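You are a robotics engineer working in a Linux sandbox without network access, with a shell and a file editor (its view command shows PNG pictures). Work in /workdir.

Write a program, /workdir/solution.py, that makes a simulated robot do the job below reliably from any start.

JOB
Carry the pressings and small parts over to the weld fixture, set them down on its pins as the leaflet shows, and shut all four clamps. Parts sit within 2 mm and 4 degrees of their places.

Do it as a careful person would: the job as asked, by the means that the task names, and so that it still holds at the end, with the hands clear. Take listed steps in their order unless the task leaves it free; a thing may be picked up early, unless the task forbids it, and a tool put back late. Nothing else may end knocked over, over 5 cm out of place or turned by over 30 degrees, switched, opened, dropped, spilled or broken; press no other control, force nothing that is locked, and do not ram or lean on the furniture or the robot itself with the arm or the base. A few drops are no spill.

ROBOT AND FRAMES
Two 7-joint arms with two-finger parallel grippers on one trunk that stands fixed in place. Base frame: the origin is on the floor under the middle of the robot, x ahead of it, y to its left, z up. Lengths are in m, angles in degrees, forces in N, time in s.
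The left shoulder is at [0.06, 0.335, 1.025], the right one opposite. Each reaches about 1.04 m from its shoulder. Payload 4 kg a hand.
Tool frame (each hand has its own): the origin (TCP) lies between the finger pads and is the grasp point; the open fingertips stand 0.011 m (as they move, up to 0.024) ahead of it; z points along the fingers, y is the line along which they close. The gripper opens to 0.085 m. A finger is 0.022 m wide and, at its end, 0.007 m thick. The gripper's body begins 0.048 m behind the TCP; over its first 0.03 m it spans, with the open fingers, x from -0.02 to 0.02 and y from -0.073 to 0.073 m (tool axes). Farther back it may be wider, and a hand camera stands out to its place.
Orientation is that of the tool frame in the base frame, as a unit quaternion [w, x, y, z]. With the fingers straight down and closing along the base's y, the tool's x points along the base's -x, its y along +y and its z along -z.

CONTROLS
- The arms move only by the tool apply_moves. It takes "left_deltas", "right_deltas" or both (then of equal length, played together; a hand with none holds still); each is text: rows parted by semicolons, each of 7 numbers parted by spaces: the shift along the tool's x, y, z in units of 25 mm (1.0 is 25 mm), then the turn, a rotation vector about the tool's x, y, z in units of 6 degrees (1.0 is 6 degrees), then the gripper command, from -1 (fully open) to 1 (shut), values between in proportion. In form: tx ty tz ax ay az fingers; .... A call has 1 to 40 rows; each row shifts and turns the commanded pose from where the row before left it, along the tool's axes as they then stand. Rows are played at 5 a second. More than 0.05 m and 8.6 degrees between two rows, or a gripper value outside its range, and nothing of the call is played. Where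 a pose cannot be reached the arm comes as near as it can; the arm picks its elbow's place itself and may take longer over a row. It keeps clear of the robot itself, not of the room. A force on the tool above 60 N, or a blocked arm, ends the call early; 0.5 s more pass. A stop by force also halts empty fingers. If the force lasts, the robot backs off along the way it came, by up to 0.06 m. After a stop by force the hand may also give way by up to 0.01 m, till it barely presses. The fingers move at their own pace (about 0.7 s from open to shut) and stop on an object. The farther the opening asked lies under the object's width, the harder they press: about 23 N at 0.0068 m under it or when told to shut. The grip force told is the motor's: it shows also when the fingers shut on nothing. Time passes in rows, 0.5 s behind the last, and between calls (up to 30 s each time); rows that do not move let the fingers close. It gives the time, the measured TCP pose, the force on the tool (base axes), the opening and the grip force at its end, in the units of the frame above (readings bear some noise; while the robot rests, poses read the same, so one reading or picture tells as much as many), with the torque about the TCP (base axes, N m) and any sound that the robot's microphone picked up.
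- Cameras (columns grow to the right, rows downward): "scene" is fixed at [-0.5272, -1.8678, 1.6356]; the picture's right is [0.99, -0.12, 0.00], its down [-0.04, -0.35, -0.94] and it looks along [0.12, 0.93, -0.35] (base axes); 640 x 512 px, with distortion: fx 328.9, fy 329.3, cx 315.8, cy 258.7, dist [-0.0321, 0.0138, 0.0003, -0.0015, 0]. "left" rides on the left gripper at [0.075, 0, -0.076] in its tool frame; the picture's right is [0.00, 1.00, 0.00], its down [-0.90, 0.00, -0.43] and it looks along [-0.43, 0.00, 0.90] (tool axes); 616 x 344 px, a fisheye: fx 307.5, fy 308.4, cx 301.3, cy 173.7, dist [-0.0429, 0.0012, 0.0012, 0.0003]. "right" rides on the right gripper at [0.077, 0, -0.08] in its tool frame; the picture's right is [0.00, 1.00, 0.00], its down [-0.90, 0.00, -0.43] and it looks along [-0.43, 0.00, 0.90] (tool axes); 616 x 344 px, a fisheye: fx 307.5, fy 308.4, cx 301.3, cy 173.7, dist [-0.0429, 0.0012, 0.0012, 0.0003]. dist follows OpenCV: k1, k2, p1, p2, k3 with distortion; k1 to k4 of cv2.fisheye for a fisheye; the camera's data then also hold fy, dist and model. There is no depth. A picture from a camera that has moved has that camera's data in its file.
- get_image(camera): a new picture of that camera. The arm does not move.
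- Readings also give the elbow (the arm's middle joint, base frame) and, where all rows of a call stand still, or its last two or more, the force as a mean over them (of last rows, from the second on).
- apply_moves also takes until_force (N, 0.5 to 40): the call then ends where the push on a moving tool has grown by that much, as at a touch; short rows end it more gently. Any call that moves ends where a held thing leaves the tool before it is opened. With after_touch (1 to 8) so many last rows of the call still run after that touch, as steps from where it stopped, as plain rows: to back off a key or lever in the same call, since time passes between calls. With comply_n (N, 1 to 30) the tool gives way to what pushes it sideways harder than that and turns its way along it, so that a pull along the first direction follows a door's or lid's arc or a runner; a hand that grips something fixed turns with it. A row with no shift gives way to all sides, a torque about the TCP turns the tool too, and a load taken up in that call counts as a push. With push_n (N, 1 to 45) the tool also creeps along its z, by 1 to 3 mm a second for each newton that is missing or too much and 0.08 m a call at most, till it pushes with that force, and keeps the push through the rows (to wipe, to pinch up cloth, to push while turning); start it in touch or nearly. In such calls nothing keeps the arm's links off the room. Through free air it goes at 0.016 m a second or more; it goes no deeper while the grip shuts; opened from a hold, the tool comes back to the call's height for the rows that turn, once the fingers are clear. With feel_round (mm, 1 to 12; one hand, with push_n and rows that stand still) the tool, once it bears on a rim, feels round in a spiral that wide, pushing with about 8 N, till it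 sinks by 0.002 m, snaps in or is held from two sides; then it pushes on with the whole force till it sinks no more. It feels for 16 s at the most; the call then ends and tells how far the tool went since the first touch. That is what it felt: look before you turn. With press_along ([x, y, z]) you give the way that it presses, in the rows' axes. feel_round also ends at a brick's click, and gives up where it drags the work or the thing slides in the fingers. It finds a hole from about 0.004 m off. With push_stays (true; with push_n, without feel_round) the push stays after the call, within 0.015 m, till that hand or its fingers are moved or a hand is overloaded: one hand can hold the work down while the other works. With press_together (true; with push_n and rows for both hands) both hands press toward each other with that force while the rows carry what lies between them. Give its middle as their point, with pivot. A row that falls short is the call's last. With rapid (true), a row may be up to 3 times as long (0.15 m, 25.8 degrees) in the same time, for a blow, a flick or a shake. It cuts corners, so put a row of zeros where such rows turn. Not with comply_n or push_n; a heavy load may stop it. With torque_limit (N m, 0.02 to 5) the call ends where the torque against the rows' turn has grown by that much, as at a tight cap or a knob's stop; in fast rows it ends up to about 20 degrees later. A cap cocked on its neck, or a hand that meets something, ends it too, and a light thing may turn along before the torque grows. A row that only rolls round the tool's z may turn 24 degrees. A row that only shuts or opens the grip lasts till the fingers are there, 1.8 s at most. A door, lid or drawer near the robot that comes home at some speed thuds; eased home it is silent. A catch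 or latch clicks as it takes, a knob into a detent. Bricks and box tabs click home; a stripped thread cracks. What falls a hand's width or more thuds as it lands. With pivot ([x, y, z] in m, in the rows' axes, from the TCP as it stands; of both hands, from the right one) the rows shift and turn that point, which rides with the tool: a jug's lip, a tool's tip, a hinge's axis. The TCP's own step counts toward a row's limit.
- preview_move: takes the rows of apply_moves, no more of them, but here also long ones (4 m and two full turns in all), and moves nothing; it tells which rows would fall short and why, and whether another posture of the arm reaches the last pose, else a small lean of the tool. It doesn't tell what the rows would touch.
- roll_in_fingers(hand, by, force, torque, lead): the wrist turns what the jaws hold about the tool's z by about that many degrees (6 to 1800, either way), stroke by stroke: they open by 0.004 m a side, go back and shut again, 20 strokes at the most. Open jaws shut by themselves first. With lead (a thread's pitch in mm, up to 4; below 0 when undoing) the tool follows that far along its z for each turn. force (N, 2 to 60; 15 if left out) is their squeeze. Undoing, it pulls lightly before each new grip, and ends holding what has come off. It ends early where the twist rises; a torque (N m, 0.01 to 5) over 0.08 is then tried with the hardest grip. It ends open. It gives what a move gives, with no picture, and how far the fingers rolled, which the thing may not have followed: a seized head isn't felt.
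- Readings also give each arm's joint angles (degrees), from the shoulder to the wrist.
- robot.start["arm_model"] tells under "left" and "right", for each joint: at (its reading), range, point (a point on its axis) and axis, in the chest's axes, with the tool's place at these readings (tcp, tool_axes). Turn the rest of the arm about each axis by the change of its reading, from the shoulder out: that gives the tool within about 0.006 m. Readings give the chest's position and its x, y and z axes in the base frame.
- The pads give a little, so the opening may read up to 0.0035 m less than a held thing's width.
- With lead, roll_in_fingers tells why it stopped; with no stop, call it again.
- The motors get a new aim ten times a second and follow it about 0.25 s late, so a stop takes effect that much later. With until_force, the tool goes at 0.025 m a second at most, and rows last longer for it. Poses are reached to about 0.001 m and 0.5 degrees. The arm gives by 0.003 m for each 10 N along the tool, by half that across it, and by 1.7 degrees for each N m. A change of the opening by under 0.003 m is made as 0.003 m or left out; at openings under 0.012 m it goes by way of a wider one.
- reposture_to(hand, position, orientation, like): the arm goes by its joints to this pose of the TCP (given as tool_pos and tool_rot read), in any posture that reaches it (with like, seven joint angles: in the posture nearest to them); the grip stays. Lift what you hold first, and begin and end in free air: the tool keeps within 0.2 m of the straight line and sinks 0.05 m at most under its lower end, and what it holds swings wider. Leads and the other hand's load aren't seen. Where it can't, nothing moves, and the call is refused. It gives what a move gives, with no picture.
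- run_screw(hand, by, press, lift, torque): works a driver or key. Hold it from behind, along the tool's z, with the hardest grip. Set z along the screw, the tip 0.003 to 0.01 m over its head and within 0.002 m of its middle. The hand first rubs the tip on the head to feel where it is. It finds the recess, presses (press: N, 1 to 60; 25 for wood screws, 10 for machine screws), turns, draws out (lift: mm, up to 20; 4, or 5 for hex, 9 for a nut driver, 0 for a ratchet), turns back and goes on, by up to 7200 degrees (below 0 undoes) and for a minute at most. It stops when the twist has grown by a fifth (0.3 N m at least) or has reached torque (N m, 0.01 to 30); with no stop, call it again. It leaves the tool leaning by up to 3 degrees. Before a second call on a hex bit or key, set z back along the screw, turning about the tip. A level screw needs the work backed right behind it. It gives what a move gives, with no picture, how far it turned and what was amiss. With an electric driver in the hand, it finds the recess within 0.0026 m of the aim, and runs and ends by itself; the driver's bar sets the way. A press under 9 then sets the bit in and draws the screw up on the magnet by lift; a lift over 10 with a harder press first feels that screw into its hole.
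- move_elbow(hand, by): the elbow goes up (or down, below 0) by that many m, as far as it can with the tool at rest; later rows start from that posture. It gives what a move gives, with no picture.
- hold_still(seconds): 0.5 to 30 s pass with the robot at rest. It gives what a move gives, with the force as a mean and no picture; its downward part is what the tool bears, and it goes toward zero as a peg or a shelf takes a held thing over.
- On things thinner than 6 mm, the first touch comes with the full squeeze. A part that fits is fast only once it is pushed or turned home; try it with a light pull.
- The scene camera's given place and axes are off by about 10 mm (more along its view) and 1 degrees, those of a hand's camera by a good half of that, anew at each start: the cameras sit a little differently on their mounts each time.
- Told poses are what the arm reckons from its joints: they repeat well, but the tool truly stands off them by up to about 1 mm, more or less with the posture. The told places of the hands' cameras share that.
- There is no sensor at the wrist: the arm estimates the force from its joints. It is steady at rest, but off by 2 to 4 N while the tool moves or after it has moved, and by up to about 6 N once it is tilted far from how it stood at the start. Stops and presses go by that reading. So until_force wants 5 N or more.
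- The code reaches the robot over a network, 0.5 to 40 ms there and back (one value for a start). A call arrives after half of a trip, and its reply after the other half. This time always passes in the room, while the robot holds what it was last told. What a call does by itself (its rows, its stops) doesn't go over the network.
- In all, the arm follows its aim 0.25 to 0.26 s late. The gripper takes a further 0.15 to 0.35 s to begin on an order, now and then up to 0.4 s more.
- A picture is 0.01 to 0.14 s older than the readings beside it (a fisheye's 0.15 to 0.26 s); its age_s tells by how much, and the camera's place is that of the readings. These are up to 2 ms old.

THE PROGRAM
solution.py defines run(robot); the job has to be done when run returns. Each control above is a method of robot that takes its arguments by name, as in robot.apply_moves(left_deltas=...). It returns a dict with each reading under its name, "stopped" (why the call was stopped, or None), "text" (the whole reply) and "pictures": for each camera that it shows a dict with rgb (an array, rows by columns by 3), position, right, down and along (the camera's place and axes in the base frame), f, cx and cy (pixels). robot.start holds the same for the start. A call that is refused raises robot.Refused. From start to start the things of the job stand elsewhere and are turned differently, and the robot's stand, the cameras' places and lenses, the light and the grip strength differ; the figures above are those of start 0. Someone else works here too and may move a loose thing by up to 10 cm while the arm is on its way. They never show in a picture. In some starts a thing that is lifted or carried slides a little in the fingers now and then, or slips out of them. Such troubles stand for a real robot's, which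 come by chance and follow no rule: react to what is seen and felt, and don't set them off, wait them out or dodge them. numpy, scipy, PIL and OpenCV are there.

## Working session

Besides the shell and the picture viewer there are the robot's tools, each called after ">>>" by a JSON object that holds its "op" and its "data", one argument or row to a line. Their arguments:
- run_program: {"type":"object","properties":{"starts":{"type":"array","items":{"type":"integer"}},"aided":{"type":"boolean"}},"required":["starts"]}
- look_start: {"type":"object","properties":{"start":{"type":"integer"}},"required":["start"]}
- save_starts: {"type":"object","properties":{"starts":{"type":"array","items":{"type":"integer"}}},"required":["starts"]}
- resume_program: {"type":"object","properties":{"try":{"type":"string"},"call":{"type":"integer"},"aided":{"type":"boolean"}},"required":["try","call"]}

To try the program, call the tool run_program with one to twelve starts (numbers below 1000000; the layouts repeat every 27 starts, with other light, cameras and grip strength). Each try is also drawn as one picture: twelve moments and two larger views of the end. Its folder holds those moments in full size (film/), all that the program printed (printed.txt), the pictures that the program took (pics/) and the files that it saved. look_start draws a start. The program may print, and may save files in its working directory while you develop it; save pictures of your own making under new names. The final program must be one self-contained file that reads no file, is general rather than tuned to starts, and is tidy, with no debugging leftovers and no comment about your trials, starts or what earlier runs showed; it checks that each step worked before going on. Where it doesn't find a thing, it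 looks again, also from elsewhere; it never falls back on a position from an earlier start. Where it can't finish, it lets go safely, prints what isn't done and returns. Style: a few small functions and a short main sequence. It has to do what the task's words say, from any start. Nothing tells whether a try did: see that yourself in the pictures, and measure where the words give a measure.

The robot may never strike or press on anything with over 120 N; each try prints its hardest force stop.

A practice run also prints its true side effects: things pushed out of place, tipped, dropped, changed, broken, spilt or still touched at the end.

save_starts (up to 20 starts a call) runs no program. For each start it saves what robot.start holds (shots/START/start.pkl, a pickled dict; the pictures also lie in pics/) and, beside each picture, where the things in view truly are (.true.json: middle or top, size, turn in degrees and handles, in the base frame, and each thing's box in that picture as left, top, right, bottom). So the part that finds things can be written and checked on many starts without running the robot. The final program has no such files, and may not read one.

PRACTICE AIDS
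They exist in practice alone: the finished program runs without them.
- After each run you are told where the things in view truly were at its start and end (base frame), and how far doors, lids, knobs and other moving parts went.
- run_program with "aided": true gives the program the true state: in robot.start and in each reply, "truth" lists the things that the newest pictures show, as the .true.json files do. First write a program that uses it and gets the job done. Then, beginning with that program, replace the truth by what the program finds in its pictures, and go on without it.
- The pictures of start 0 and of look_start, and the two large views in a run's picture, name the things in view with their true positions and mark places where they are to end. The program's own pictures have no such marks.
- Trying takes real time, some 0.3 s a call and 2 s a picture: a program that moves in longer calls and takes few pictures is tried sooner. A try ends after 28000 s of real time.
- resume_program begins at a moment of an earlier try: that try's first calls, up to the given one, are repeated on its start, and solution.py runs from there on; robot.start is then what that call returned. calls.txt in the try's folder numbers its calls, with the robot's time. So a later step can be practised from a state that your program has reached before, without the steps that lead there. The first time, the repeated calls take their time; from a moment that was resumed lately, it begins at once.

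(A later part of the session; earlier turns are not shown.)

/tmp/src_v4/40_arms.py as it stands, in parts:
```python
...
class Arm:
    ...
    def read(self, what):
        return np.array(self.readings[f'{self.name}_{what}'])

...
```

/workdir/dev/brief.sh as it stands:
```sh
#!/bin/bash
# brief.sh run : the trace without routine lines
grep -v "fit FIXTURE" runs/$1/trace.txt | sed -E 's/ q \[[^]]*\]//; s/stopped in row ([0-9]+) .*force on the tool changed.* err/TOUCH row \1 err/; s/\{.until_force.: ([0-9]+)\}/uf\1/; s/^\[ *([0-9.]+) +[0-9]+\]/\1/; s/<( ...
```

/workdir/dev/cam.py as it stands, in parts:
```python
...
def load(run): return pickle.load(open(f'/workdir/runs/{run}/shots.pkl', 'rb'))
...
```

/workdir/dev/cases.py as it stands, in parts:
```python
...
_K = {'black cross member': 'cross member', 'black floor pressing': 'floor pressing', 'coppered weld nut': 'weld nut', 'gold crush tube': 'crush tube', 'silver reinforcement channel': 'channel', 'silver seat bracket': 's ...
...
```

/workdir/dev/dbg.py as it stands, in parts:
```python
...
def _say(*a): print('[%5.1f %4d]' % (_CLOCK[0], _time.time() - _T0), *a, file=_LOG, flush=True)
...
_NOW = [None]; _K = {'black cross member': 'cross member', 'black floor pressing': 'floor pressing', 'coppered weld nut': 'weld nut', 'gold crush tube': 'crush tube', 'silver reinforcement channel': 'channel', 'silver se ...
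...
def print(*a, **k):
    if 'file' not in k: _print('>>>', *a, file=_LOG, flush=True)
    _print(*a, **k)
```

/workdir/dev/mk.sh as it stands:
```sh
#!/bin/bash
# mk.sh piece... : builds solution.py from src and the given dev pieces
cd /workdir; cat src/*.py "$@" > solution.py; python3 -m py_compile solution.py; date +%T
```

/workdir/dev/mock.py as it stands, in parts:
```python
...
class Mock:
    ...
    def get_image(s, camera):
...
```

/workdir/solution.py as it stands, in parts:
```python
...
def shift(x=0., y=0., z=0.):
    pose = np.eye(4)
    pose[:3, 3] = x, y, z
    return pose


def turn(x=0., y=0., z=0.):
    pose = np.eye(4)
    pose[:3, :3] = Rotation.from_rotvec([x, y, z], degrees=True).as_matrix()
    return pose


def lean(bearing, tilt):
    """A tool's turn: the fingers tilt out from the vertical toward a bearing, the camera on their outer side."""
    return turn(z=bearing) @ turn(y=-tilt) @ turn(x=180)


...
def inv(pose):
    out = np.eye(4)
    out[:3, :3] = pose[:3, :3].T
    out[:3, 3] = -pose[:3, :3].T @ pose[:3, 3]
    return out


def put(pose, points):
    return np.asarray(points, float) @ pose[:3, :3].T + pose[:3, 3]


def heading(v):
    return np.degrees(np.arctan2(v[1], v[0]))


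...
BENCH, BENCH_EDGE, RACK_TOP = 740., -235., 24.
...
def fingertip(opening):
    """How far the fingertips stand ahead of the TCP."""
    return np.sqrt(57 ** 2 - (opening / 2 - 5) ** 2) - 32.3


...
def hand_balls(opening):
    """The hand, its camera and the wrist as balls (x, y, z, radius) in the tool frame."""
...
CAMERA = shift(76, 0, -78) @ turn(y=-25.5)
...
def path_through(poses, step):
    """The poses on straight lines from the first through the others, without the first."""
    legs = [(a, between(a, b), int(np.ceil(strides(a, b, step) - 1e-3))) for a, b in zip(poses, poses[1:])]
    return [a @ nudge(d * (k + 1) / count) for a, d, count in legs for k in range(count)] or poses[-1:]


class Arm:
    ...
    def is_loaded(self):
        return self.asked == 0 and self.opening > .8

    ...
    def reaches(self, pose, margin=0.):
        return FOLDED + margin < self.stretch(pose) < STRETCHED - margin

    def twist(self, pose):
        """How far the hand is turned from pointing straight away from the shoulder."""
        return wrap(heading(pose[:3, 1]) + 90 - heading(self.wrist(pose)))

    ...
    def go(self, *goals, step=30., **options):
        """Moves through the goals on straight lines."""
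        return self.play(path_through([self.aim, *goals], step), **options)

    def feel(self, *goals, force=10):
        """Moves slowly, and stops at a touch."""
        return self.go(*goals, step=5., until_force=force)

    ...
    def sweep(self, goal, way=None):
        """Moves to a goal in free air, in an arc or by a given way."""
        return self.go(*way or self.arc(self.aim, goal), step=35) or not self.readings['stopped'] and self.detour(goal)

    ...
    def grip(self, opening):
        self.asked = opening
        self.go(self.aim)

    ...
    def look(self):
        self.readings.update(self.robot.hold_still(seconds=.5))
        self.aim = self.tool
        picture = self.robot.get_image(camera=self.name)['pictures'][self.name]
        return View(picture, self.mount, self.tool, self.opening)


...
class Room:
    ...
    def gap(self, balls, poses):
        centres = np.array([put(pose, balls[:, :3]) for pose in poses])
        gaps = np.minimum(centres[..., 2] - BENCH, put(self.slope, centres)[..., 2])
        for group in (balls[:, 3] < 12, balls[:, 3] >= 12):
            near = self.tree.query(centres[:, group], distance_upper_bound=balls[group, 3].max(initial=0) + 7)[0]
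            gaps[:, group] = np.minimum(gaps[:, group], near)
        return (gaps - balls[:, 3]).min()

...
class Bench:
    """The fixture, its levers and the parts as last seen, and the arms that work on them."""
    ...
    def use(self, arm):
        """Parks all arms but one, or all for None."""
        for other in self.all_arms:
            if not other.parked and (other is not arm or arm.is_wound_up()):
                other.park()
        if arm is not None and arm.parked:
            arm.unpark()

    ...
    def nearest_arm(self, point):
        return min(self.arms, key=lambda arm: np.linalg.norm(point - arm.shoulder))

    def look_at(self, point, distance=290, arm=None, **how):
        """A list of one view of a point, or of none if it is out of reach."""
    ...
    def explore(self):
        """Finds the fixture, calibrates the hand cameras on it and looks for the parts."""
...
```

```bash
cd /workdir; cat src/70_job.py; cat dev/lib.py dev/cases.py dev/t18.py dev/dbg.py
```

```text
# ---------------------------------------------------------------- the job

ATTEMPTS = 12
LAY_BYS = [(x, s * y) for x, y in ((-165, 0), (-165, 30), (-160, 230), (-160, 290), (-90, 260), (-160, 370), (-160, 450),
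                                   (-110, 510), (0, 520), (0, 300)) for s in SIDES]


def lay_bys(bench, room, part, landing):
    """The free places on the bench for a part that is set down in the pose landing, turned any way."""
    shape, period = part.lie.shape, part.lie.period if part.is_upright() else 360
    places = [bench.fixture @ shift(x, y) @ turn(z=yaw) @ landing for x, y in LAY_BYS for yaw in range(0, period, 45)]
    return [place for place in places if room.is_free(shape, place)
            and put(inv(bench.fixture) @ place, shape.corners)[:, 0].min() > BENCH_EDGE + 20]


def choose_plan(bench, part, seat):
    """A plan to a seat and that seat, or a plan to a lay-by and None: to right the part, or to take it anew there."""
    room, lie, arms = bench.room(part), part.lie, bench.arms
    if part.is_upright():
        holds, goals = lie.holds, alike(bench.fixture @ part.kind.seats[seat], lie.period)
    else:
        holds, goals, seat = lie.turns, lay_bys(bench, room, part, lie.righted), None
    goals = [(0 if seat is not None else np.linalg.norm((goal - part.pose)[:2, 3]) / 100, goal) for goal in goals]
    cost, plan = plan_move(room, arms, part, holds, goals)
    if cost > 18:
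        places = [place for place in lay_bys(bench, room, part, shift()) if np.linalg.norm(place - part.pose) > 60]
        detour, other = plan_move(room, arms, part, lie.holds, list(zip(prospects(arms, part, holds, goals, places), places)))
        if detour + 10 < cost:
            return other, None
    return plan, seat


def measure(bench, part, view):
    """The pose in which a loose part best fits a view, near to where it was, and its agreement."""
    slack = np.r_[4, 4, [.2 * (tilt_of(part.pose) > 1)] * 3, 5 * (part.lie.period > 15)]
    best = bench.refit(part, part.pose, [view], slack)
    for offset in ((4, 0), (-4, 0), (0, 4), (0, -4)) if best[1] < .6 else ():
        other = bench.refit(part, shift(*offset) @ part.pose, [view], slack)
        best = other if other[1] > best[1] + .08 else best
    return best


def close_in(bench, part, plan):
    """Comes down over a part and measures it. Gives the plan set to it, or None if the part isn't where it was."""
    arm, part.pose = plan.arm, plan.start
    bench.use(arm)
    arm.asked = 85.
    for k, move in ((3, arm.sweep), (2, arm.go)):
        pose, agreed = measure(bench, part, arm.look()) if move(plan.approach[k]) else (None, 0)
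        if agreed < .22:
            arm.climb(plan.approach)
            part.miss()
            return None
        fix, part.pose, arm.asked = pose @ inv(part.pose), pose, plan.hold.wide
        plan = plan._replace(start=pose, approach=[fix @ p for p in plan.approach], lift=[fix @ p for p in plan.lift])
    return plan


def pick_up(part, plan):
    """Closes the hand on a part and lifts it clear. True if the fingers stop at its width and keep it."""
    arm = plan.arm
    if arm.feel(*plan.approach[2::-1]):
        arm.grip(0)
    if not arm.holds(plan.hold.width):
        part.miss()
        return False
    return arm.feel(*plan.lift[1:3], force=20) and arm.is_loaded()


def set_down(plan, down, up):
    """Lowers what the hand may hold along one way, till it touches, lets go and leaves along another."""
    arm = plan.arm
    arm.grip(arm.asked)
    if arm.is_loaded():
        arm.feel(*(pose for pose in down[::-1] if pose[2, 3] < arm.tool[2, 3] - 1))
    arm.grip(plan.hold.wide)
    arm.climb(up)


def see_in_hand(part, plan, view):
    """A carried part's pose in the tool frame. It can have slid and tipped only between the pads."""
    hold = inv(plan.start) @ plan.lift[0]
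    grasp = view.tool @ inv(hold) @ shift(*put(hold, (0, 0, 15))) @ turn(z=heading(hold[:3, 1]) - 90)
    best, enough = view.tool @ inv(hold), .3
    slack = .5, .4, .7, .5 * (plan.hold.width < 3), .5, 0
    for sag, pitch, droop in ((0, 0, 0), (5, 0, 0), (0, 8, 0), (0, -8, 0), (0, 16, 0), (0, -16, 0), (10, 0, 0), (0, 0, 6), (0, 0, -6)):
        guess = grasp @ shift(z=-sag) @ turn(droop, pitch) @ inv(grasp) @ view.tool @ inv(hold)
        pose, agreed = fit(part.lie.shape, guess, [view], slack, reaches=(9, 6, 4, 3, 2), about=grasp)
        if agreed > enough:
            best, enough = pose, agreed + .12
        enough = max(enough, .4)
        if enough > .62:
            break
    return inv(view.tool) @ best


def lower(bench, part, plan):
    """Lines a held part up over its pins and lowers it. Gives its seat as that hand's camera has it, or None."""
    arm, fix, held = plan.arm, shift(), inv(plan.lift[0]) @ plan.start

    def tool_at(k, aside=0.):
        pose = shift(*aside * np.cross(arm.tool[:3, 1], (0, 0, 1))) @ fix @ plan.lower[k] @ inv(plan.hold.pose)
        tool = rolled(arm, pose @ inv(held), pose[:3, 3], part.kind.roll + 3, 0)
        return pose @ inv(held) if tool is None else tool

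    for aside in (0, 0, 2.5, -2.5):
        for _ in range(3):
            view = arm.look()
            held, fix = see_in_hand(part, plan, view), bench.fixture_in(view) @ inv(bench.fixture)
            lined_up = np.linalg.norm(between(arm.tool, tool_at(2)) / (1, 1, 1, .7, .7, .7)) < 2
            if not (arm.is_loaded() and (lined_up or arm.go(tool_at(2)))):
                return None
            if lined_up:
                break
        arm.feel(tool_at(2, aside), tool_at(0, aside))
        if arm.tool[2, 3] < tool_at(0)[2, 3] + 15 or not arm.feel(tool_at(2, aside), force=25) and not arm.is_loaded():
            return fix @ plan.goal
    return None


def let_go(bench, part, plan, goal):
    """Opens the hand, draws it up and tells whether the part is seen to sit at its goal."""
    arm = plan.arm
    arm.grip(plan.hold.wide)
    arm.go(*(shift(*(arm.tool - plan.retreat[0])[:3, 3]) @ pose for pose in plan.retreat[1:3]))
    views = [arm.look()]
    arm.climb(plan.retreat)
    for clamp in CLAMPS:
        bench.see_lever(clamp, views[0])
    for swing in (35, -35, None):
        pose, agreed = bench.refit(part, goal, views, (.3, .3, .6, .3, .3, .5))
        miss = between(goal, pose)
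        if agreed > .25 and np.hypot(*miss[:2]) < 2.5 and abs(miss[2]) < 4 and np.hypot(*miss[3:5]) < 5:
            return True
        views = bench.look_at(goal[:3, 3], 220, arm, swing=swing, best_tilt=50) if swing else []
    return False


def put_back(part, plan):
    """Draws the hand up, and takes what it still holds back to where it lay."""
    arm = plan.arm
    arm.climb([shift(z=plan.lower[3][2, 3] - arm.tool[2, 3]) @ arm.tool])
    if arm.is_loaded():
        arm.sweep(plan.lift[3])
    part.pose = arm.tool
    if arm.is_loaded():
        set_down(plan, plan.lift, plan.approach)
        part.pose = plan.start


def install(bench, part, plan):
    """Sets a held part down on its pins. True if it is seen there, or was felt to go there and is seen nowhere else."""
    goal = lower(bench, part, plan)
    if goal is None:
        put_back(part, plan)
        return False
    felt, part.pose = plan.arm.is_loaded(), plan.goal
    if let_go(bench, part, plan, goal):
        return True
    part.lose()
    return felt and not bench.seek(part, SURE)


def carry(bench, part, plan, seated):
    """One try at a plan, which ends with the hand empty and clear. True if the part sits on its pins then."""
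    part.tried.append(plan)
    plan = close_in(bench, part, plan)
    if plan is None:
        return False
    way = skim(bench.room(part), part, plan)
    if not pick_up(part, plan):
        set_down(plan, plan.lift, plan.approach)
    elif not (plan.arm.sweep(plan.lower[3], way) and plan.arm.is_loaded()):
        put_back(part, plan)
    elif seated:
        return install(bench, part, plan)
    else:
        set_down(plan, plan.lower, plan.retreat)
        part.pose, part.tried = plan.goal, []
    return False


def drag(bench, part):
    """Draws a part that can't be taken where it lies a little way toward the open, under the shut fingertips."""
    plan = plan_drag(bench.room(part), bench.arms, part)
    part.miss()
    if plan is not None:
        arm, approach, step = plan
        bench.use(arm)
        arm.asked = 0.
        if arm.sweep(approach[3]) and arm.go(approach[2]):
            if not arm.feel(approach[1], approach[0], shift(z=-10) @ approach[0], force=6):
                arm.feel(shift(z=-1.5) @ arm.tool, shift(*step - (0, 0, 1.5)) @ arm.tool, force=25)
            arm.go(shift(z=6) @ arm.tool, shift(z=6) @ approach[0], *approach[1:], step=10, until_force=20)


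def advance(bench, part, seat):
    """One step with a loose part: to a seat if it can go there, else to where or how it will be easier to take."""
    plan, seat = choose_plan(bench, part, seat)
    if plan is None or len(part.misses_near(part.pose)) % 3 == 2:
        drag(bench, part)
    elif carry(bench, part, plan, seat is not None):
        part.pose, part.lie, part.seat = plan.goal, part.kind.lies[0], seat
        return
    part.lose()


def loose_parts(bench, kind):
    """The parts of a kind that are not on a seat, from left to right. Those that are lost are looked for first."""
    parts = [part for part in bench.parts if part.kind is kind and part.seat is None]
    for part in parts:
        if part.pose is None and not bench.seek(part):
            raise Unfinished(f'a {kind.name} was not found')
        part.seat = bench.seat_under(part)
    return sorted((part for part in parts if part.seat is None), key=lambda part: -(inv(bench.fixture) @ part.pose)[1, 3])


def assemble(bench, kind):
    """Sets the parts of a kind down on their seats, with all clamps open."""
    for _ in range(ATTEMPTS * len(kind.seats)):
        for part in loose_parts(bench, kind)[:1]:
            for clamp in (clamp for clamp, angle in bench.levers.items() if angle < LEVER_OPEN):
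                set_clamp(bench, clamp, LEVER_OPEN)
            advance(bench, part, min(set(range(len(kind.seats))) - {other.seat for other in bench.parts if other.kind is kind}))
    if loose_parts(bench, kind):
        raise Unfinished(f'a {kind.name} could not be set down')


def swing_lever(bench, clamp, arm, approach, swing, retreat):
    """Takes a clamp's lever by its handle and swings it, unless it is seen to stand elsewhere than was planned."""
    angle = bench.levers[clamp]
    bench.use(arm)
    arm.asked = 85.
    view = arm.look() if arm.sweep(approach[3]) else None
    if view is None or bench.see_lever(clamp, view) and abs(bench.levers[clamp] - angle) > 10:
        return
    fix, arm.asked = bench.fixture_in(view) @ inv(bench.fixture), 36.
    if arm.go(fix @ approach[2]) and arm.feel(fix @ approach[1], fix @ approach[0]):
        arm.grip(0)
        arm.feel(*(fix @ pose for pose in swing[1:]), force=35)
    arm.grip(36.)
    at_end = np.linalg.norm(arm.tool - swing[-1]) < 15
    arm.climb([fix @ pose for pose in retreat] if at_end else [shift(z=TRAVEL + 30 - arm.tool[2, 3]) @ arm.tool])
    arm.grip(85.)


def set_clamp(bench, clamp, angle):
    """Swings a clamp's lever until it is seen to stand at an angle."""
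    for _ in range(4):
        hinge = bench.fixture @ CLAMPS[clamp]
        plan = plan_clamp(bench.room(clamp), bench.arms, hinge, (bench.levers[clamp], angle - 1))
        if plan is None:
            break
        swing_lever(bench, clamp, *plan)
        from_aside = (view for swing in (40, -40) for view in bench.look_at(put(hinge, (0, 0, 40)), arm=plan[0], swing=swing))
        if any(bench.see_lever(clamp, view) for view in chain([plan[0].look()], from_aside)) and abs(bench.levers[clamp] - angle) < 10:
            return
    raise Unfinished(f'the {clamp} lever could not be moved')


def run(robot):
    bench = Bench(robot)
    try:
        bench.explore()
        for kind in KINDS:
            assemble(bench, kind)
        for clamp in CLAMPS:
            set_clamp(bench, clamp, LEVER_SHUT)
    except (Unfinished, robot.Refused) as reason:
        left = [part.kind.name for part in bench.parts if part.seat is None]
        left += [f'{clamp} clamp' for clamp, angle in bench.levers.items() if angle >= LEVER_SHUT + 10]
        print(f'Stopped ({reason}). Not done: {", ".join(left)}.')
    bench.use(None)
"""loads the src pieces into one namespace, for offline work"""
import glob, pickle, json, sys, os
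sys.path.insert(0,'/workdir/dev')
from mont import mont
for f in sorted(glob.glob('/workdir/src/*.py')): exec(compile(open(f).read(), f, 'exec'))
def tool_of(read, h):
    T = shift(*np.array(read[h + '_tool_pos']) * 1000); q = read[h + '_tool_rot']
    T[:3, :3] = Rotation.from_quat([*q[1:], q[0]]).as_matrix(); return T
def unpickle(path):
    out = []
    with open(path, 'rb') as f:
        while True:
            try: x = pickle.load(f)
            except EOFError: return out
            out += x if isinstance(x, list) else [x]
def load_views(run, mounts=None):
    shots = unpickle(f'/workdir/runs/{run}/shots.pkl'); out = []
    mounts = mounts or {p['cam']: p['mount'] for p in shots}
    for p in shots:
        if p['rgb'].ndim < 3: p['rgb'] = cv2.imdecode(p['rgb'], 1)
        v = View(p, mounts[p['cam']], tool_of(p['read'], p['cam']), p['read'][p['cam'] + '_width'] * 1000)
        v.truth = p.get('truth'); v.cam = p['cam']; v.tag = p['tag']; v.read = p['read']; v.state = p.get('state'); v.number = len(out); out.append(v)
    return out
def draw(view, items, sc=2, crop=None, covers=(), size=None):
    im = cv2.resize(np.ascontiguousarray(view.rgb[..., ::-1]), None, fx=sc, fy=sc, interpolation=cv2.INTER_CUBIC)
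    for k, (shape, pose) in enumerate(items):
        i = shape.outline(put(inv(pose), view.pose[:3, 3])); P = put(pose, shape.points[i])
        if len(P): P = P[view.shows(P, covers)]
        for u in (view.project(P) + .5) * sc - .5:
            cv2.circle(im, tuple((u * 16).astype(int)), 14, [(0, 255, 0), (255, 0, 255), (255, 255, 0)][k % 3], -1, cv2.LINE_AA, 4)
    if crop is not None:
        u, v = ((view.project(np.array(crop[0], float)) + .5) * sc).astype(int); s = int(crop[1] * sc)
        u = np.clip(u, 0, im.shape[1]); v = np.clip(v, 0, im.shape[0])
        im = np.pad(im, ((s, s), (s, s), (0, 0)))[v:v + 2 * s, u:u + 2 * s]
    return im

def truth(s):
    th = {}
    for f in glob.glob(f'/workdir/shots/{s % 27}/pics/*.true.json'):
        for t in json.load(open(f))['things']: th[(t['name'], tuple(t['centre']))] = t
    L = {t['name']: np.array(t['pivot']) * 1000 for t in th.values() if 'lever' in t['name']}
    a, b = L['left front clamp lever'], L['right front clamp lever']
    yaw = round((heading(a - b) - 90) / 45) * 45
    F = shift(*((a + b) / 2)[:2], 740) @ turn(z=yaw) @ shift(x=79)
    parts = []
    for t in th.values():
        k = {'black cross member': 'cross member', 'black floor pressing': 'floor pressing', 'coppered weld nut': 'weld nut', 'gold crush tube': 'crush tube', 'silver reinforcement channel': 'channel', 'silver seat bracket': 'seat bracket'}.get(t['name'])
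        if k: parts.append((k, shift(*np.array(t['centre']) * 1000) @ turn(z=t['yaw'] + 90) @ shift(x=-6.1 * (k == 'floor pressing'), z=-t['size'][2] * 500)))
    return F, parts
def start_views(s):
    d = pickle.load(open(f'/workdir/shots/{s}/start.pkl', 'rb'))
    return [View(d['pictures'][h], np.zeros(6), tool_of(d, h), 85.) for h in ('left', 'right')]
import time
np.set_printoptions(precision=2, suppress=True, linewidth=200)
def calibrated(run, s):
    mounts={'left':np.zeros(6),'right':np.zeros(6)}
    V=load_views(run,mounts); FT,parts=truth(s); Fs=[]
    for h in ('left','right'):
        W=[v for v in V if v.cam==h and v.tag=='cal']
        if not W: continue
        F0=Ground(W,warm_patches,FT,(40,40),2,270).search(paint_template,np.arange(-5,5.1,1),1,40)[0][1]
        T,q=fit(FIXTURE,F0,W,[8,8,0,0,0,2],reaches=(14,12,10,8,6,5,4,3,2,2),mount_slack=[6,6,10,.7,.7,.7]); Fs.append(T)
    return V,Fs[0],parts
def ortho(V,F,half=(350,650),cell=1.,z=0,x0=50):
    g=np.stack(np.meshgrid(np.arange(half[0],-half[0],-cell)+x0,np.arange(half[1],-half[1],-cell),indexing='ij'),-1)
    P=put(F,np.dstack([g,np.full(g.shape[:2],z)])); best=np.zeros(g.shape[:2]); im=np.zeros(g.shape[:2]+(3,),np.uint8)
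    for v in V:
        px=v.project(P); s=v.pose[:3,3]-P; w=(s[...,2]/(s**2).sum(2))*v.sample(px,v.clear); m=w>best; best[m]=w[m]; im[m]=v.sample(px,v.rgb)[m][:,::-1]
    for x in range(-300,401,100): cv2.putText(im,f'-{x}-',(int(half[1]/cell),int((half[0]+x0-x)/cell)+4),0,.4,(0,0,255))
    for y in range(-600,601,100): cv2.putText(im,f'|{y}',(int((half[1]-y)/cell),int((half[0]+x0-150)/cell)),0,.4,(255,0,0))
    return im

class FakeRobot:
    start = pickle.load(open('/workdir/shots/0/start.pkl', 'rb'))
def bench_at(view):
    b = Bench(FakeRobot); st = view.state; b.fixture = st['fixture']; b.levers = dict(st['levers'])
    for p, (n, pose, seat) in zip(b.parts, st['parts']): p.pose, p.seat = pose, seat
    for p, k in zip(b.parts, st.get('lies', [])): p.lie = p.kind.lies[k]
    return b
def show(run, numbers, out='/tmp/m.png', cols=3, sc=1):
    V = load_views(run); fits = unpickle(f'/workdir/runs/{run}/fits.pkl'); ims = []
    for n in numbers:
        last = {}
        for f in fits:
            if f[2][0] == n and (f[0] not in last or not f[5] < last[f[0]][5]): last[f[0]] = f
        im = draw(V[n], [(globals()[f[0]], f[4]) for f in last.values() if f[0] != 'FIXTURE' or len(last) == 1], sc)
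        cv2.putText(im, f'{n} {V[n].tag} ' + ' '.join('%s %.2f' % (f[0], f[5]) for f in last.values()), (4, 14), 0, .45, (0, 255, 255)); ims.append(im)
    mont(ims, out, cols)
"""labelled inspections from the aided runs -> /tmp/cases.pkl"""
exec(open('/workdir/dev/lib.py').read())
_K = {'black cross member': 'cross member', 'black floor pressing': 'floor pressing', 'coppered weld nut': 'weld nut', 'gold crush tube': 'crush tube', 'silver reinforcement channel': 'channel', 'silver seat bracket': 'seat bracket'}
out=[]
for run in sorted(r for r in os.listdir('/workdir/runs') if r[:3] in ('014','015','016','019')):
    shots=unpickle(f'/workdir/runs/{run}/shots.pkl'); n=0; seen=[]
    while n<len(shots)-2:
        tri=shots[n:n+3]
        if not all('inspect' in s['tag'] for s in tri): n+=1; continue
        st=tri[0]['state']; F=st['fixture']; lost={k for k,p,s in st['parts'] if p is None}
        # where the three cameras look
        A=np.zeros((3,3)); B=np.zeros(3)
        for s in tri: d=np.array(s['along']); M=np.eye(3)-np.outer(d,d); A+=M; B+=M@np.array(s['position'])*1000
        P=np.linalg.solve(A+1e-6*np.eye(3),B); things={}
        for s in tri:
            t=s['truth'] or []; t=t['things'] if isinstance(t,dict) else t
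            for x in t:
                if _K.get(x['name']) in lost: things[(x['name'],tuple(np.round(x['centre'],2)))]=x
        near=sorted((x for x in things.values() if not any(p is not None and k==_K[x['name']] and np.linalg.norm(p[:2,3]-np.array(x['centre'][:2])*1000)<8 for k,p,s in st['parts'])),key=lambda x:np.linalg.norm(np.array(x['centre'][:2])*1000-P[:2]))
        if near and np.linalg.norm(np.array(near[0]['centre'][:2])*1000-P[:2])<30:
            x=near[0]; c=np.array(x['centre'])*1000; key=(x['name'],tuple((c/2).round()))
            if key not in seen: seen.append(key); out.append(dict(run=run,ns=(n,n+1,n+2),name=_K[x['name']],c=c,tilt=x.get('tilt'),yaw=x.get('yaw'),P=P))
        elif not near or np.linalg.norm(np.array(near[0]['centre'][:2])*1000-P[:2])>70:
            if len(lost)==1: out.append(dict(run=run,ns=(n,n+1,n+2),name=list(lost)[0],c=None,tilt=None,yaw=None,P=P))
        n+=3
pickle.dump(out,open('/tmp/cases.pkl','wb'))
from collections import Counter
print(len(out),Counter((c['name'],None if c['c'] is None else 10*round((c['tilt'] or 0)/10)) for c in out))
exec(open('/workdir/dev/lib.py').read())
ims=[]
for run,ns,P,name in eval(sys.argv[1]):
    V=load_views(run); b=bench_at(V[ns[0]]); P=put(b.fixture,P); part=next(p for p in b.parts if p.kind.name==name and p.pose is None); W=[V[n] for n in ns]; g=b.ground(W,P)
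    for lie in part.kind.lies:
        r=ranked(b.match(g,part,lie),0)
        if not r: continue
        pose=r[0].pose; qs=[fit(lie.shape,pose,[v],(.01,.01,0,0,0,0),b.things(part),(2,))[1] for v in g.views]
        print(run,part.kind.lies.index(lie) if 0 else [l is lie for l in part.kind.lies].index(True),'%.2f'%r[0].merit,np.round(qs,2),(inv(b.fixture)@pose)[:3,3],heading((inv(b.fixture)@pose)[:3,0]))
        if lie is part.kind.lies[int(sys.argv[2])]:
            for v in W: ims.append(draw(v,[(lie.shape,pose)],6,crop=(pose[:3,3]+(0,0,10),int(sys.argv[3]))))
mont(ims,'/tmp/m.png',3)


# ---- development tracing (not part of the final program)
import pickle as _pickle, time as _time, sys as _sys
np.set_printoptions(precision=2, suppress=True, linewidth=200, legacy='1.25')
_T0 = _time.time(); _SHOTS = []; _CLOCK = [0]; _B = []; _LOG = open('trace.txt', 'w')
def _say(*a): print('[%5.1f %4d]' % (_CLOCK[0], _time.time() - _T0), *a, file=_LOG, flush=True)
def _who(n=2):
    f = _sys._getframe(n); out = []
    while f and len(out) < 2:
        if not f.f_code.co_name.startswith(('_', '<')) and f.f_code.co_name not in ('go', 'feel', 'play', 'ranked'): out.append(f.f_code.co_name)
        f = f.f_back
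    return '<'.join(out)
def _loc(p):
    if not _B or _B[0].fixture is None: return p[:3, 3].round(1)
    q = inv(_B[0].fixture) @ p; return '%s yaw %.1f tilt %.1f' % (q[:3, 3].round(1), heading(q[:3, 0]), tilt_of(q))
_init = Bench.__init__
def _binit(self, robot): _init(self, robot); _B[:] = [self]
Bench.__init__ = _binit
_NOW = [None]; _K = {'black cross member': 'cross member', 'black floor pressing': 'floor pressing', 'coppered weld nut': 'weld nut', 'gold crush tube': 'crush tube', 'silver reinforcement channel': 'channel', 'silver seat bracket': 'seat bracket'}
def _true(t):
    if not t or _NOW[0] is None: return ''
    t = t['things'] if isinstance(t, dict) else t
    return 'TRUE ' + '; '.join('%s yaw %s tilt %s' % (put(inv(_B[0].fixture), np.array(x['centre']) * 1000).round(1), x.get('yaw'), x.get('tilt')) for x in t if _K.get(x['name']) == _NOW[0])
def _look(self):
    self.readings.update(self.robot.hold_still(seconds=.5))
    self.aim = self.tool; _r = self.robot.get_image(camera=self.name)
    pic = dict(_r['pictures'][self.name]); pic['truth'] = _r.get('truth'); v = View(pic, self.mount, self.tool, self.opening)
    pic['cam'] = self.name; pic['tag'] = _who(); pic['mount'] = self.mount.copy()
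    pic['read'] = {k: x for k, x in self.readings.items() if k not in ('pictures', 'text', 'truth', 'arm_model')}
    if _B: pic['state'] = dict(fixture=_B[0].fixture, levers=dict(_B[0].levers), parts=[(p.kind.name, p.pose, p.seat) for p in _B[0].parts], lies=[[l is p.lie for l in p.kind.lies].index(True) for p in _B[0].parts])
    pic['rgb'] = cv2.imencode('.png', pic['rgb'])[1]
    v.number = len(_SHOTS); _SHOTS.append(0)
    with open('shots.pkl', 'ab') as f: _pickle.dump(pic, f)
    _say('look #%d' % v.number, self.name, pic['tag'], _true(pic['truth'])); return v
Arm.look = _look
_play = Arm.play
def _dplay(self, poses, **o):
    ok = _play(self, poses, **o); _CLOCK[0] = self.readings['clock']
    _say('  move', _who(), len(poses), o or '', '' if ok else 'FAIL %s' % (str(self.readings['stopped'])[:90] if self.readings['stopped'] else 'REACH'), 'err', between(poses[-1], self.tool).round(1), 'F', self.read('contact_force'), 'w %.1f' % self.opening, 'at', put(inv(_B[0].fixture), self.tool[:3, 3]).round() if _B[0].fixture is not None else '', 'q', self.read('joint angles').round().astype(int),
         'SOUND ' + str(self.readings.get('sound')) if self.readings.get('sound') else '')
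    return ok
Arm.play = _dplay
_rep = Arm.reposture
def _drep(self, pose):
    ok = _rep(self, pose); _CLOCK[0] = self.readings['clock']; _say('  reposture', self.name, _who(), ok, self.read('joint angles').round().astype(int)); return ok
Arm.reposture = _drep
_fit = fit; _FITS = open('fits.pkl', 'wb')
_NAMES = {id(globals()[n]): n for n in ('OPEN_PADS', 'FIXTURE', 'LEVER', 'FLOOR', 'CHANNEL', 'TUBE', 'CROSS', 'BRACKET', 'NUT')}
for _k in KINDS:
    for _n, _l in enumerate(_k.lies[1:]): _NAMES[id(_l.shape)] = _NAMES[id(_k.lies[0].shape)] + str(_n + 1); globals()[_NAMES[id(_l.shape)]] = _l.shape
def fit(shape, pose, views, *a, **k):
    out, q = _fit(shape, pose, views, *a, **k); who = _who()
    if 'match' not in who:
        _say('    fit', _NAMES[id(shape)], who, 'q %.2f' % q, 'moved', between(pose, out).round(1), _loc(out), views[0].mount if 'mount_slack' in k else '')
        _pickle.dump((_NAMES[id(shape)], who, [v.number for v in views], pose, out, q), _FITS); _FITS.flush()
    return out, q
_match = Bench.match
def _dmatch(self, ground, part, lie):
    out = _match(self, ground, part, lie); _NOW[0] = part.kind.name if 'explore' not in _who() else None
    seen = (ranked(out, FAINT) or [None])[0]
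    if seen or 'explore' in _who():
        _say('  match', _who(), _NAMES[id(lie.shape)], *(('%.2f' % seen.merit, _loc(seen.pose)) if seen else ('0.00', None)))
        if seen: _pickle.dump((_NAMES[id(lie.shape)], 'match', [ground.views[-1].number], seen.pose, seen.pose, seen.merit), _FITS); _FITS.flush()
    return out
Bench.match = _dmatch
_seek = Bench.seek
def _dseek(self, part, *a):
    _NOW[0] = part.kind.name; _say('SEEK', part.kind.name); ok = _seek(self, part, *a)
    _say('SOUGHT', part.kind.name, ok, *((_NAMES[id(part.lie.shape)], _loc(part.pose)) if ok else ())); return ok
Bench.seek = _dseek
_lever = Bench.see_lever
def _dlever(self, clamp, view):
    ok = _lever(self, clamp, view); _say('  lever', clamp, ok, '%.1f' % self.levers[clamp]); return ok
Bench.see_lever = _dlever
_hand = see_in_hand
def see_in_hand(part, plan, view):
    held = _hand(part, plan, view); _say('  in hand', _loc(view.tool @ held), 'slid', between(inv(plan.lift[0]) @ plan.start, held).round(1))
    _pickle.dump((_NAMES[id(part.lie.shape)], 'held', [view.number], view.tool @ inv(plan.lift[0]) @ plan.start, view.tool @ held, 2), _FITS); _FITS.flush(); return held
_plan = plan_move
def plan_move(room, arms, part, holds, goals):
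    c, p = _plan(room, arms, part, holds, goals); _NOW[0] = part.kind.name
    _say('PLAN', _NAMES[id(part.lie.shape)], _loc(part.pose), 'cost %.1f' % c, *(() if p is None else (p.arm.name, 'w', p.hold.width, 'tilt %.0f' % (180 - tilt_of(p.hold.pose)), 'twist %.0f %.0f' % (p.arm.twist(p.lift[0]), p.arm.twist(p.lower[0])),
         'to', _loc(p.lower[0] @ inv(p.hold.pose)), 'out', (p.approach[1] - p.approach[0])[:3, 3].round(), (p.lift[1] - p.lift[0])[:3, 3].round())))
    return c, p
_pdrag = plan_drag
def plan_drag(room, arms, part):
    p = _pdrag(room, arms, part); _say('DRAGPLAN', _NAMES[id(part.lie.shape)], _loc(part.pose), *(() if p is None else (p[0].name, _loc(p[1][0]), p[2].round())))
    return p
_skim = skim
def skim(room, part, plan):
    way = _skim(room, part, plan); held = inv(plan.lift[0]) @ plan.start
    _say('  skim', ' '.join('%.0f,%.0f:%.0f' % tuple(part.lie.shape.foot(inv(_B[0].fixture) @ p @ held)) for p in way)); return way
_setc = set_clamp
def set_clamp(bench, clamp, angle):
    _say('CLAMP', clamp, bench.levers[clamp], '->', angle); return _setc(bench, clamp, angle)
_print = print
def print(*a, **k):
    if 'file' not in k: _print('>>>', *a, file=_LOG, flush=True)
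    _print(*a, **k)
```

```bash
cd /workdir; cat > dev/t19.py <<'EOF'
"""all sightings of the labelled inspections -> /tmp/sight_K.pkl"""
exec(open('/workdir/dev/lib.py').read())
cases=pickle.load(open('/tmp/cases.pkl','rb'))
from collections import Counter
if len(sys.argv)<2:
    print(sorted(Counter((c['name'],-1 if c['c'] is None else 5*round((c['tilt'] or 0)/5)) for c in cases).items()))
    print(Counter(c['run'][:3] for c in cases))
EOF
python3 dev/t19.py; ls runs | tail -30; df -h /workdir | tail -1
```

```text
[(('channel', -1), 24), (('channel', 0), 8), (('channel', 10), 2), (('channel', 15), 1), (('channel', 20), 4), (('channel', 85), 1), (('crush tube', -1), 55), (('crush tube', 0), 8), (('crush tube', 90), 8), (('crush tube', 180), 4), (('floor pressing', 0), 2), (('seat bracket', -1), 14), (('seat bracket', 0), 13), (('seat bracket', 90), 4), (('seat bracket', 95), 1), (('seat bracket', 155), 1), (('seat bracket', 165), 1), (('seat bracket', 180), 6), (('weld nut', -1), 5), (('weld nut', 0), 15), (('weld nut', 20), 2), (('weld nut', 25), 1), (('weld nut', 100), 1), (('weld nut', 110), 3), (('weld nut', 125), 1), (('weld nut', 130), 1), (('weld nut', 180), 3)]
Counter({'016': 128, '019': 55, '015': 6})
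019_start0
019_start1
019_start17
019_start19
019_start24
019_start3
019_start4
019_start5
020_start135
020_start136
020_start138
020_start139
020_start140
020_start151
020_start152
020_start153
020_start154
020_start156
020_start159
020_start160
mock0
mock1
mock10
mock16
mock17
mock18
mock19
mock2
mock22
mock3
/dev/vda        252G  7.6G   74G  10% /
```

```bash
cd /workdir; cat dev/story.py | head -40; python3 dev/story.py 020_start160 | tail -60 | cut -c1-170
```

```text
"""one line for each try at a part"""
import sys,re,subprocess
def story(run):
    txt=subprocess.run(['/workdir/dev/brief.sh',run],capture_output=True,text=True).stdout.split('\n'); out=[]; true=''; cur=''; name=''
    for l in txt:
        if 'TRUE' in l:
            t=[x for x in l.split('TRUE')[1].split(';') if x.strip() and float(re.search(r'(\S+)\]',x)[1])<45]
            true=';'.join(re.sub(r'\.\d','',x).replace(' yaw ',' y').replace(' tilt ',' t').strip() for x in t) or true
        if 'look #' in l: n=re.search(r'#(\d+)',l)[1]
        if ' PLAN ' in l:
            m=re.search(r'PLAN (\S+) \[(\S+) (\S+) .*?yaw (\S+) .*cost (\S+)(?: (\w)\w+ w (\S+) tilt (\S+) .*to \[(\S+) (\S+) (\S+)\])?',l)
            s='%s %.0f,%.0f y%.0f c%s'%(m[1],float(m[2]),float(m[3]),float(m[4]),m[5])+(' %s w%s t%s>%.0f,%.0f'%(m[6],m[7],m[8],float(m[9]),float(m[10])) if m[6] else '')
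            cur+=('\n%s '%l.split()[0] if not cur.endswith('|') else '')+s+'|'
        elif 'grip<pick_up' in l or 'grip<take' in l: cur+=' W'+re.search(r' w (\S+)',l)[1]
        elif 'FAIL' in l: cur+=' FAIL:'+l.split()[2].split('<')[0]+':'+('touch' if 'TOUCH' in l else 'left' if 'left the tool' in l else 'reach' if 'REACH' in l else 'other')
        elif 'DRAGPLAN' in l: cur+=' FAIL:'+l.split(None,1)[1]
        elif ' CLAMP ' in l and '-> 95' in l: cur+=' FAIL:'+l.split(None,1)[1]
        elif 'DROP' in l: cur+=' DROP '+l.split()[-1]
        elif 'SOUGHT' in l:
            m=re.search(r'True (\S+) \[(\S+) (\S+) .*yaw (\S+)',l); cur+=' => #%s '%n+('%s %.0f,%.0f y%.0f'%(m[1],float(m[2]),float(m[3]),float(m[4])) if m else 'NOT FOUND')+' (%s) TRUE %s'%(' '.join(ms[-4:]),true); true=''
        elif 'SEEK' in l: ms=[]; true=''
        elif 'match search<inspect' in l: ms.append(re.sub(r'[A-Z]','',l.split()[3])+':'+l.split()[4][1:])
        elif '>>>' in l: cur+=' '+l[:60]
    lines=[x for x in cur.split('\n') if '=>' in x or 'FAIL' in x or '>>>' in x or 'ALL' in sys.argv]
    print('==',run); print('\n'.join(lines))
for r in sys.argv[1:]:
    if r!='ALL': story(r)
== 020_start160
281.2 BRACKET -87,251 y155 c5.1 r w48 t28>-0,70| W49.1 FAIL:sweep:left => #50 BRACKET1 -56,288 y169 (:.59 1:.69 2:.47 3:.37) TRUE 
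360.9 BRACKET1 -56,288 y169 c1.6 l w50 t45>-79,260| W51.6 => #66 BRACKET2 -93,260 y90 (2:.52) TRUE 
491.4 BRACKET2 -93,260 y90 cinf|BRACKET2 -93,260 y90 c1.7 l w49 t20>-160,-230| W51.6 => #73 BRACKET2 -157,-231 y45 (2:.56) TRUE 
622.2 BRACKET2 -157,-231 y45 c1.5 r w48 t45>-146,-216| W50.5 => #80 BRACKET -160,-230 y134 (:.82 1:.49 2:.48 3:.39) TRUE 
737.9 BRACKET -58,-262 y167 c6.5 r w48 t10>0,-70| W49.7 FAIL:sweep:left => #104 BRACKET -46,-208 y0 (:.48 1:.45) TRUE 
909.4 BRACKET -46,-208 y0 c18.2 r w40 t28>0,-70|BRACKET -46,-208 y0 c16.7 r w40 t28>-160,-290| W0.0 => #111 BRACKET1 -44,-218 y-179 (:.55 1:.68 2:.54) TRUE 
993.8 BRACKET1 -44,-218 y-179 c9.4 r w50 t60>-171,-290| W51.6 => #136 BRACKET2 -162,-289 y-90 (2:.53 3:.37) TRUE 
1251.7 BRACKET2 -162,-289 y-90 c4.3 l w48 t45>-146,-304| W50.5 => #143 BRACKET -156,-295 y45 (:.83 1:.53 2:.51 3:.38) TRUE 
1413.2 NUT -143,169 y12 c1.7 l w19 t20>-0,70| W19.2 FAIL:pick_up:left => #155 NUT -143,167 y46 (:.74 1:.69 2:.39) TRUE 
1471.8 NUT -143,167 y46 c4.6 l w19 t28>-0,70| W19.2 FAIL:pick_up:left => #171 NUT1 -205,291 y0 (:.44 1:.46 2:.45) TRUE 
1561.7 NUT1 -205,291 y0 c5.6 l w25.5 t37>-153,290| W12.7 => #187 NUT -207,288 y18 (:.45 2:.43) TRUE 
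1682.9 NUT -207,288 y18 c0.7 r w19 t20>-0,70| W13.2 => #221 NOT FOUND () TRUE  >>> Stopped (a weld nut was not found). Not done: weld nut, 
```

```bash
cd /workdir; cat dev/exp_scatter.py; cat dev/exp_fall.py
```

```text
# ---- experiment: let parts fall over the fixture and take pictures of where they land
def _drop(bench, part, seat, rng):
    plan, _ = choose_plan(bench, part, seat)
    plan = plan and fetch(bench, part, plan)
    if not plan: return
    a, b = put(inv(bench.fixture), plan.start[:3, 3]), part.kind.seats[seat][:3, 3]
    while True:
        s = rng.uniform(0, 1); q = a + s * (b - a)
        if -120 < q[0] and abs(q[1]) < 205 and np.hypot(*(q - b)[:2]) > 6: break
    goal = shift(*(put(bench.fixture, q) - put(bench.fixture, b))[:2]) @ plan.lower[3]
    if not plan.arm.reaches(goal, 5): goal = plan.lower[3]
    plan.arm.sweep(goal); plan.arm.grip(plan.hold.wide); part.pose = None
    _say('DROP', part.kind.name, 'over', q.round()); plan.arm.grip(85.)
    _NOW[0] = part.kind.name
    for y, swing in ((70, 45), (70, 0), (70, -45), (-70, 45), (-70, 0), (-70, -45)):
        if (y > 0) == (q[1] > 0) or swing == 0: bench.look_at(put(bench.fixture, (-20, y, 40)), swing=swing, best_tilt=40)
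def run(robot):
    bench = Bench(robot); bench.explore()
    rng = np.random.default_rng(int(abs(bench.parts[0].pose[1, 3]) * 1000)); mode = rng.choice([0, 1, 1, 2, 2, 2])
    K = {k.name: k for k in KINDS}
    first, drops = ([['floor pressing'], ['channel']], [['floor pressing', 'channel'], ['crush tube']], [['floor pressing', 'cross member'], ['seat bracket', 'weld nut']])[mode]
    try:
        for n in first: assemble(bench, K[n])
        for n in drops:
            for part in [p for p in bench.parts if p.kind.name == n and p.pose is not None]:
                _drop(bench, part, 0 if n == 'channel' or put(inv(bench.fixture), part.pose[:3, 3])[1] > 0 else 1, rng)
    except Unfinished as e: print(e)
    bench.use(None)


# ---- experiment: let some parts fall over the fixture, then let the program recover
_lower = lower; _rng = []
def lower(bench, part, plan):
    if not _rng: _rng.append(np.random.default_rng(int(abs(plan.start[1, 3]) * 1000)))
    rng = _rng[0]; first = not hasattr(part, 'dropped'); part.dropped = True
    if len(part.kind.lies) < 2 or not first or rng.random() > .45: return _lower(bench, part, plan)
    a, b = put(inv(bench.fixture), plan.start[:3, 3]), put(inv(bench.fixture), plan.goal[:3, 3])
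    for _ in range(99):
        s = rng.uniform(0, 1); q = a + s * (b - a)
        if -130 < q[0] and abs(q[1]) < 220: break
    goal = shift(*(put(bench.fixture, q) - put(bench.fixture, b))[:2]) @ plan.lower[3]
    if not plan.arm.reaches(goal, 5): goal = plan.lower[3]
    plan.arm.sweep(goal); plan.arm.grip(plan.hold.wide); plan.arm.grip(0)
    _say('DROP', part.kind.name, 'over', '%.0f,%.0f' % tuple(q[:2]))
_assemble = assemble
def assemble(bench, kind):
    try: _assemble(bench, kind)
    except Unfinished as e: print('GAVE UP', e)
ATTEMPTS = 6
```

```bash
cd /workdir; cat > dev/exp_views.py <<'EOF'


# ---- experiment: tumble small parts and take many views of where they land
def _truths(view_truth, name):
    t = view_truth or []; t = t['things'] if isinstance(t, dict) else t
    return [x for x in t if _K.get(x['name']) == name]
def _peek(bench, part, place, tilt, swing, distances):
    arm, room = bench.nearest_arm(place), bench.room(None)
    for far in distances:
        pose = lean(heading(place - arm.shoulder) + swing, tilt)
        pose[:3, 3] = place - put(pose @ CAMERA, (0, 0, far))
        high = shift(z=max(0, BENCH + 185 - pose[2, 3])) @ pose
        if arm.reaches(pose, 15) and arm.reaches(high, 15) and room.gap(hand_balls(85) + (0, 0, 0, 8), path_through([high, pose], 10)) > 0 and pose[2, 3] > BENCH + 60:
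            bench.use(arm); arm.asked = 85.; arm.sweep(high); arm.go(pose); v = arm.look(); arm.go(high)
            return v.number, far
def _grab(bench, part, x, rng):
    c = np.array(x['centre']) * 1000; arm = bench.nearest_arm(c); room = bench.room(part); wide = 70 if 'bracket' in part.kind.name else 42
    bearings = [x['yaw'] + k * 90 for k in range(4)] if 'bracket' in part.kind.name and x.get('yaw') is not None else list(rng.uniform(0, 360, 24))
    for b in bearings:
        tool = shift(*c[:2], BENCH + 4) @ lean(b, 0) @ shift(z=-fingertip(20)); high = shift(z=170) @ tool
        if abs(arm.twist(tool)) < 70 and arm.reaches(tool, 10) and arm.reaches(high, 10) and room.gap(hand_balls(wide), path_through([high, tool], 8)) > 0:
            bench.use(arm); arm.asked = wide; arm.sweep(high); arm.go(shift(z=45) @ tool); arm.feel(tool); arm.grip(0); arm.go(high)
            return arm if arm.is_loaded() else None
def run(robot):
    bench = Bench(robot); bench.explore(); cases = []
    rng = np.random.default_rng(int(abs(bench.parts[0].pose[1, 3]) * 1000))
    by = lambda n: [p for p in bench.parts if p.kind.name == n and p.pose is not None]
    nuts, brackets, tubes = by('weld nut'), by('seat bracket'), by('crush tube')
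    last = {}
    def locate(part, place):
        v = bench.look_at(place, 300)
        if not v: return None
        t = _truths(robot.get_image(camera=bench.nearest_arm(place).name).get('truth'), part.kind.name)
        t = [x for x in t if not any(o is not part and o.kind is part.kind and o.pose is not None and np.linalg.norm(o.pose[:2, 3] - np.array(x['centre'][:2]) * 1000) < 12 for o in bench.parts)]
        return min(t, key=lambda x: np.linalg.norm(np.array(x['centre']) * 1000 - place), default=None)
    for part in nuts + brackets[:1] + nuts + brackets[-1:] + nuts + brackets[:1] + nuts + tubes[:1] + nuts:
        _NOW[0] = part.kind.name
        x = last.get(part) or locate(part, part.pose[:3, 3])
        if x is None or x['centre'][2] < .7: continue
        arm = _grab(bench, part, x, rng); last[part] = None
        if arm is None: continue
        room = bench.room(part)
        for _ in range(200):
            p = put(bench.fixture, (rng.uniform(-150, 20), np.sign(put(inv(bench.fixture), arm.tool[:3, 3])[1]) * rng.uniform(205, 300), 0))
            tool = shift(*p + (0, 0, rng.choice([32, 32, 45, 70]))) @ lean(heading(p - arm.shoulder) + rng.uniform(-50, 50), rng.uniform(55, 72)) @ shift(z=-12); high = shift(z=140) @ tool
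            if arm.reaches(tool, 10) and arm.reaches(high, 10) and room.gap(hand_balls(60), path_through([high, tool], 8)) > 3: break
        else: p = arm.tool[:3, 3] - (0, 0, 150); tool, high = shift(z=-130) @ arm.tool, arm.tool
        arm.sweep(high); arm.go(tool); arm.grip(arm.opening + 14); arm.go(high); arm.grip(85.)
        x = last[part] = locate(part, np.r_[p[:2], BENCH + 10])
        if x is None or x['centre'][2] < .7: continue
        c = np.array(x['centre']) * 1000; part.pose = None; place = np.r_[c[:2] + rng.normal(0, 3, 2), BENCH + 5]; ns = {}
        for swing in (-45, 0, 45):
            for v in bench.look_at(place, swing=swing, best_tilt=45): ns['old', swing] = v.number, 290
        for tilt, swing in ((55, 50), (25, 0), (0, 0), (55, -50)):
            r = _peek(bench, part, place, tilt, swing, (180, 200, 225, 250, 280, 320, 360))
            if r: ns[tilt, swing] = r
        cases.append(dict(name=part.kind.name, x=x, P=place, ns=ns)); _say('CASE', cases[-1]); _pickle.dump(cases, open('cases.pkl', 'wb'))
        part.pose, part.lie = shift(*c[:2], BENCH) @ turn(z=(x.get('yaw') or 0) + 90), part.kind.lies[2 * (part.kind.name == 'seat bracket')]
    bench.use(None)
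EOF
dev/mk.sh dev/dbg.py dev/exp_views.py; python3 -c "import ast;ast.parse(open('solution.py').read())"
```

```text
13:08:59
```

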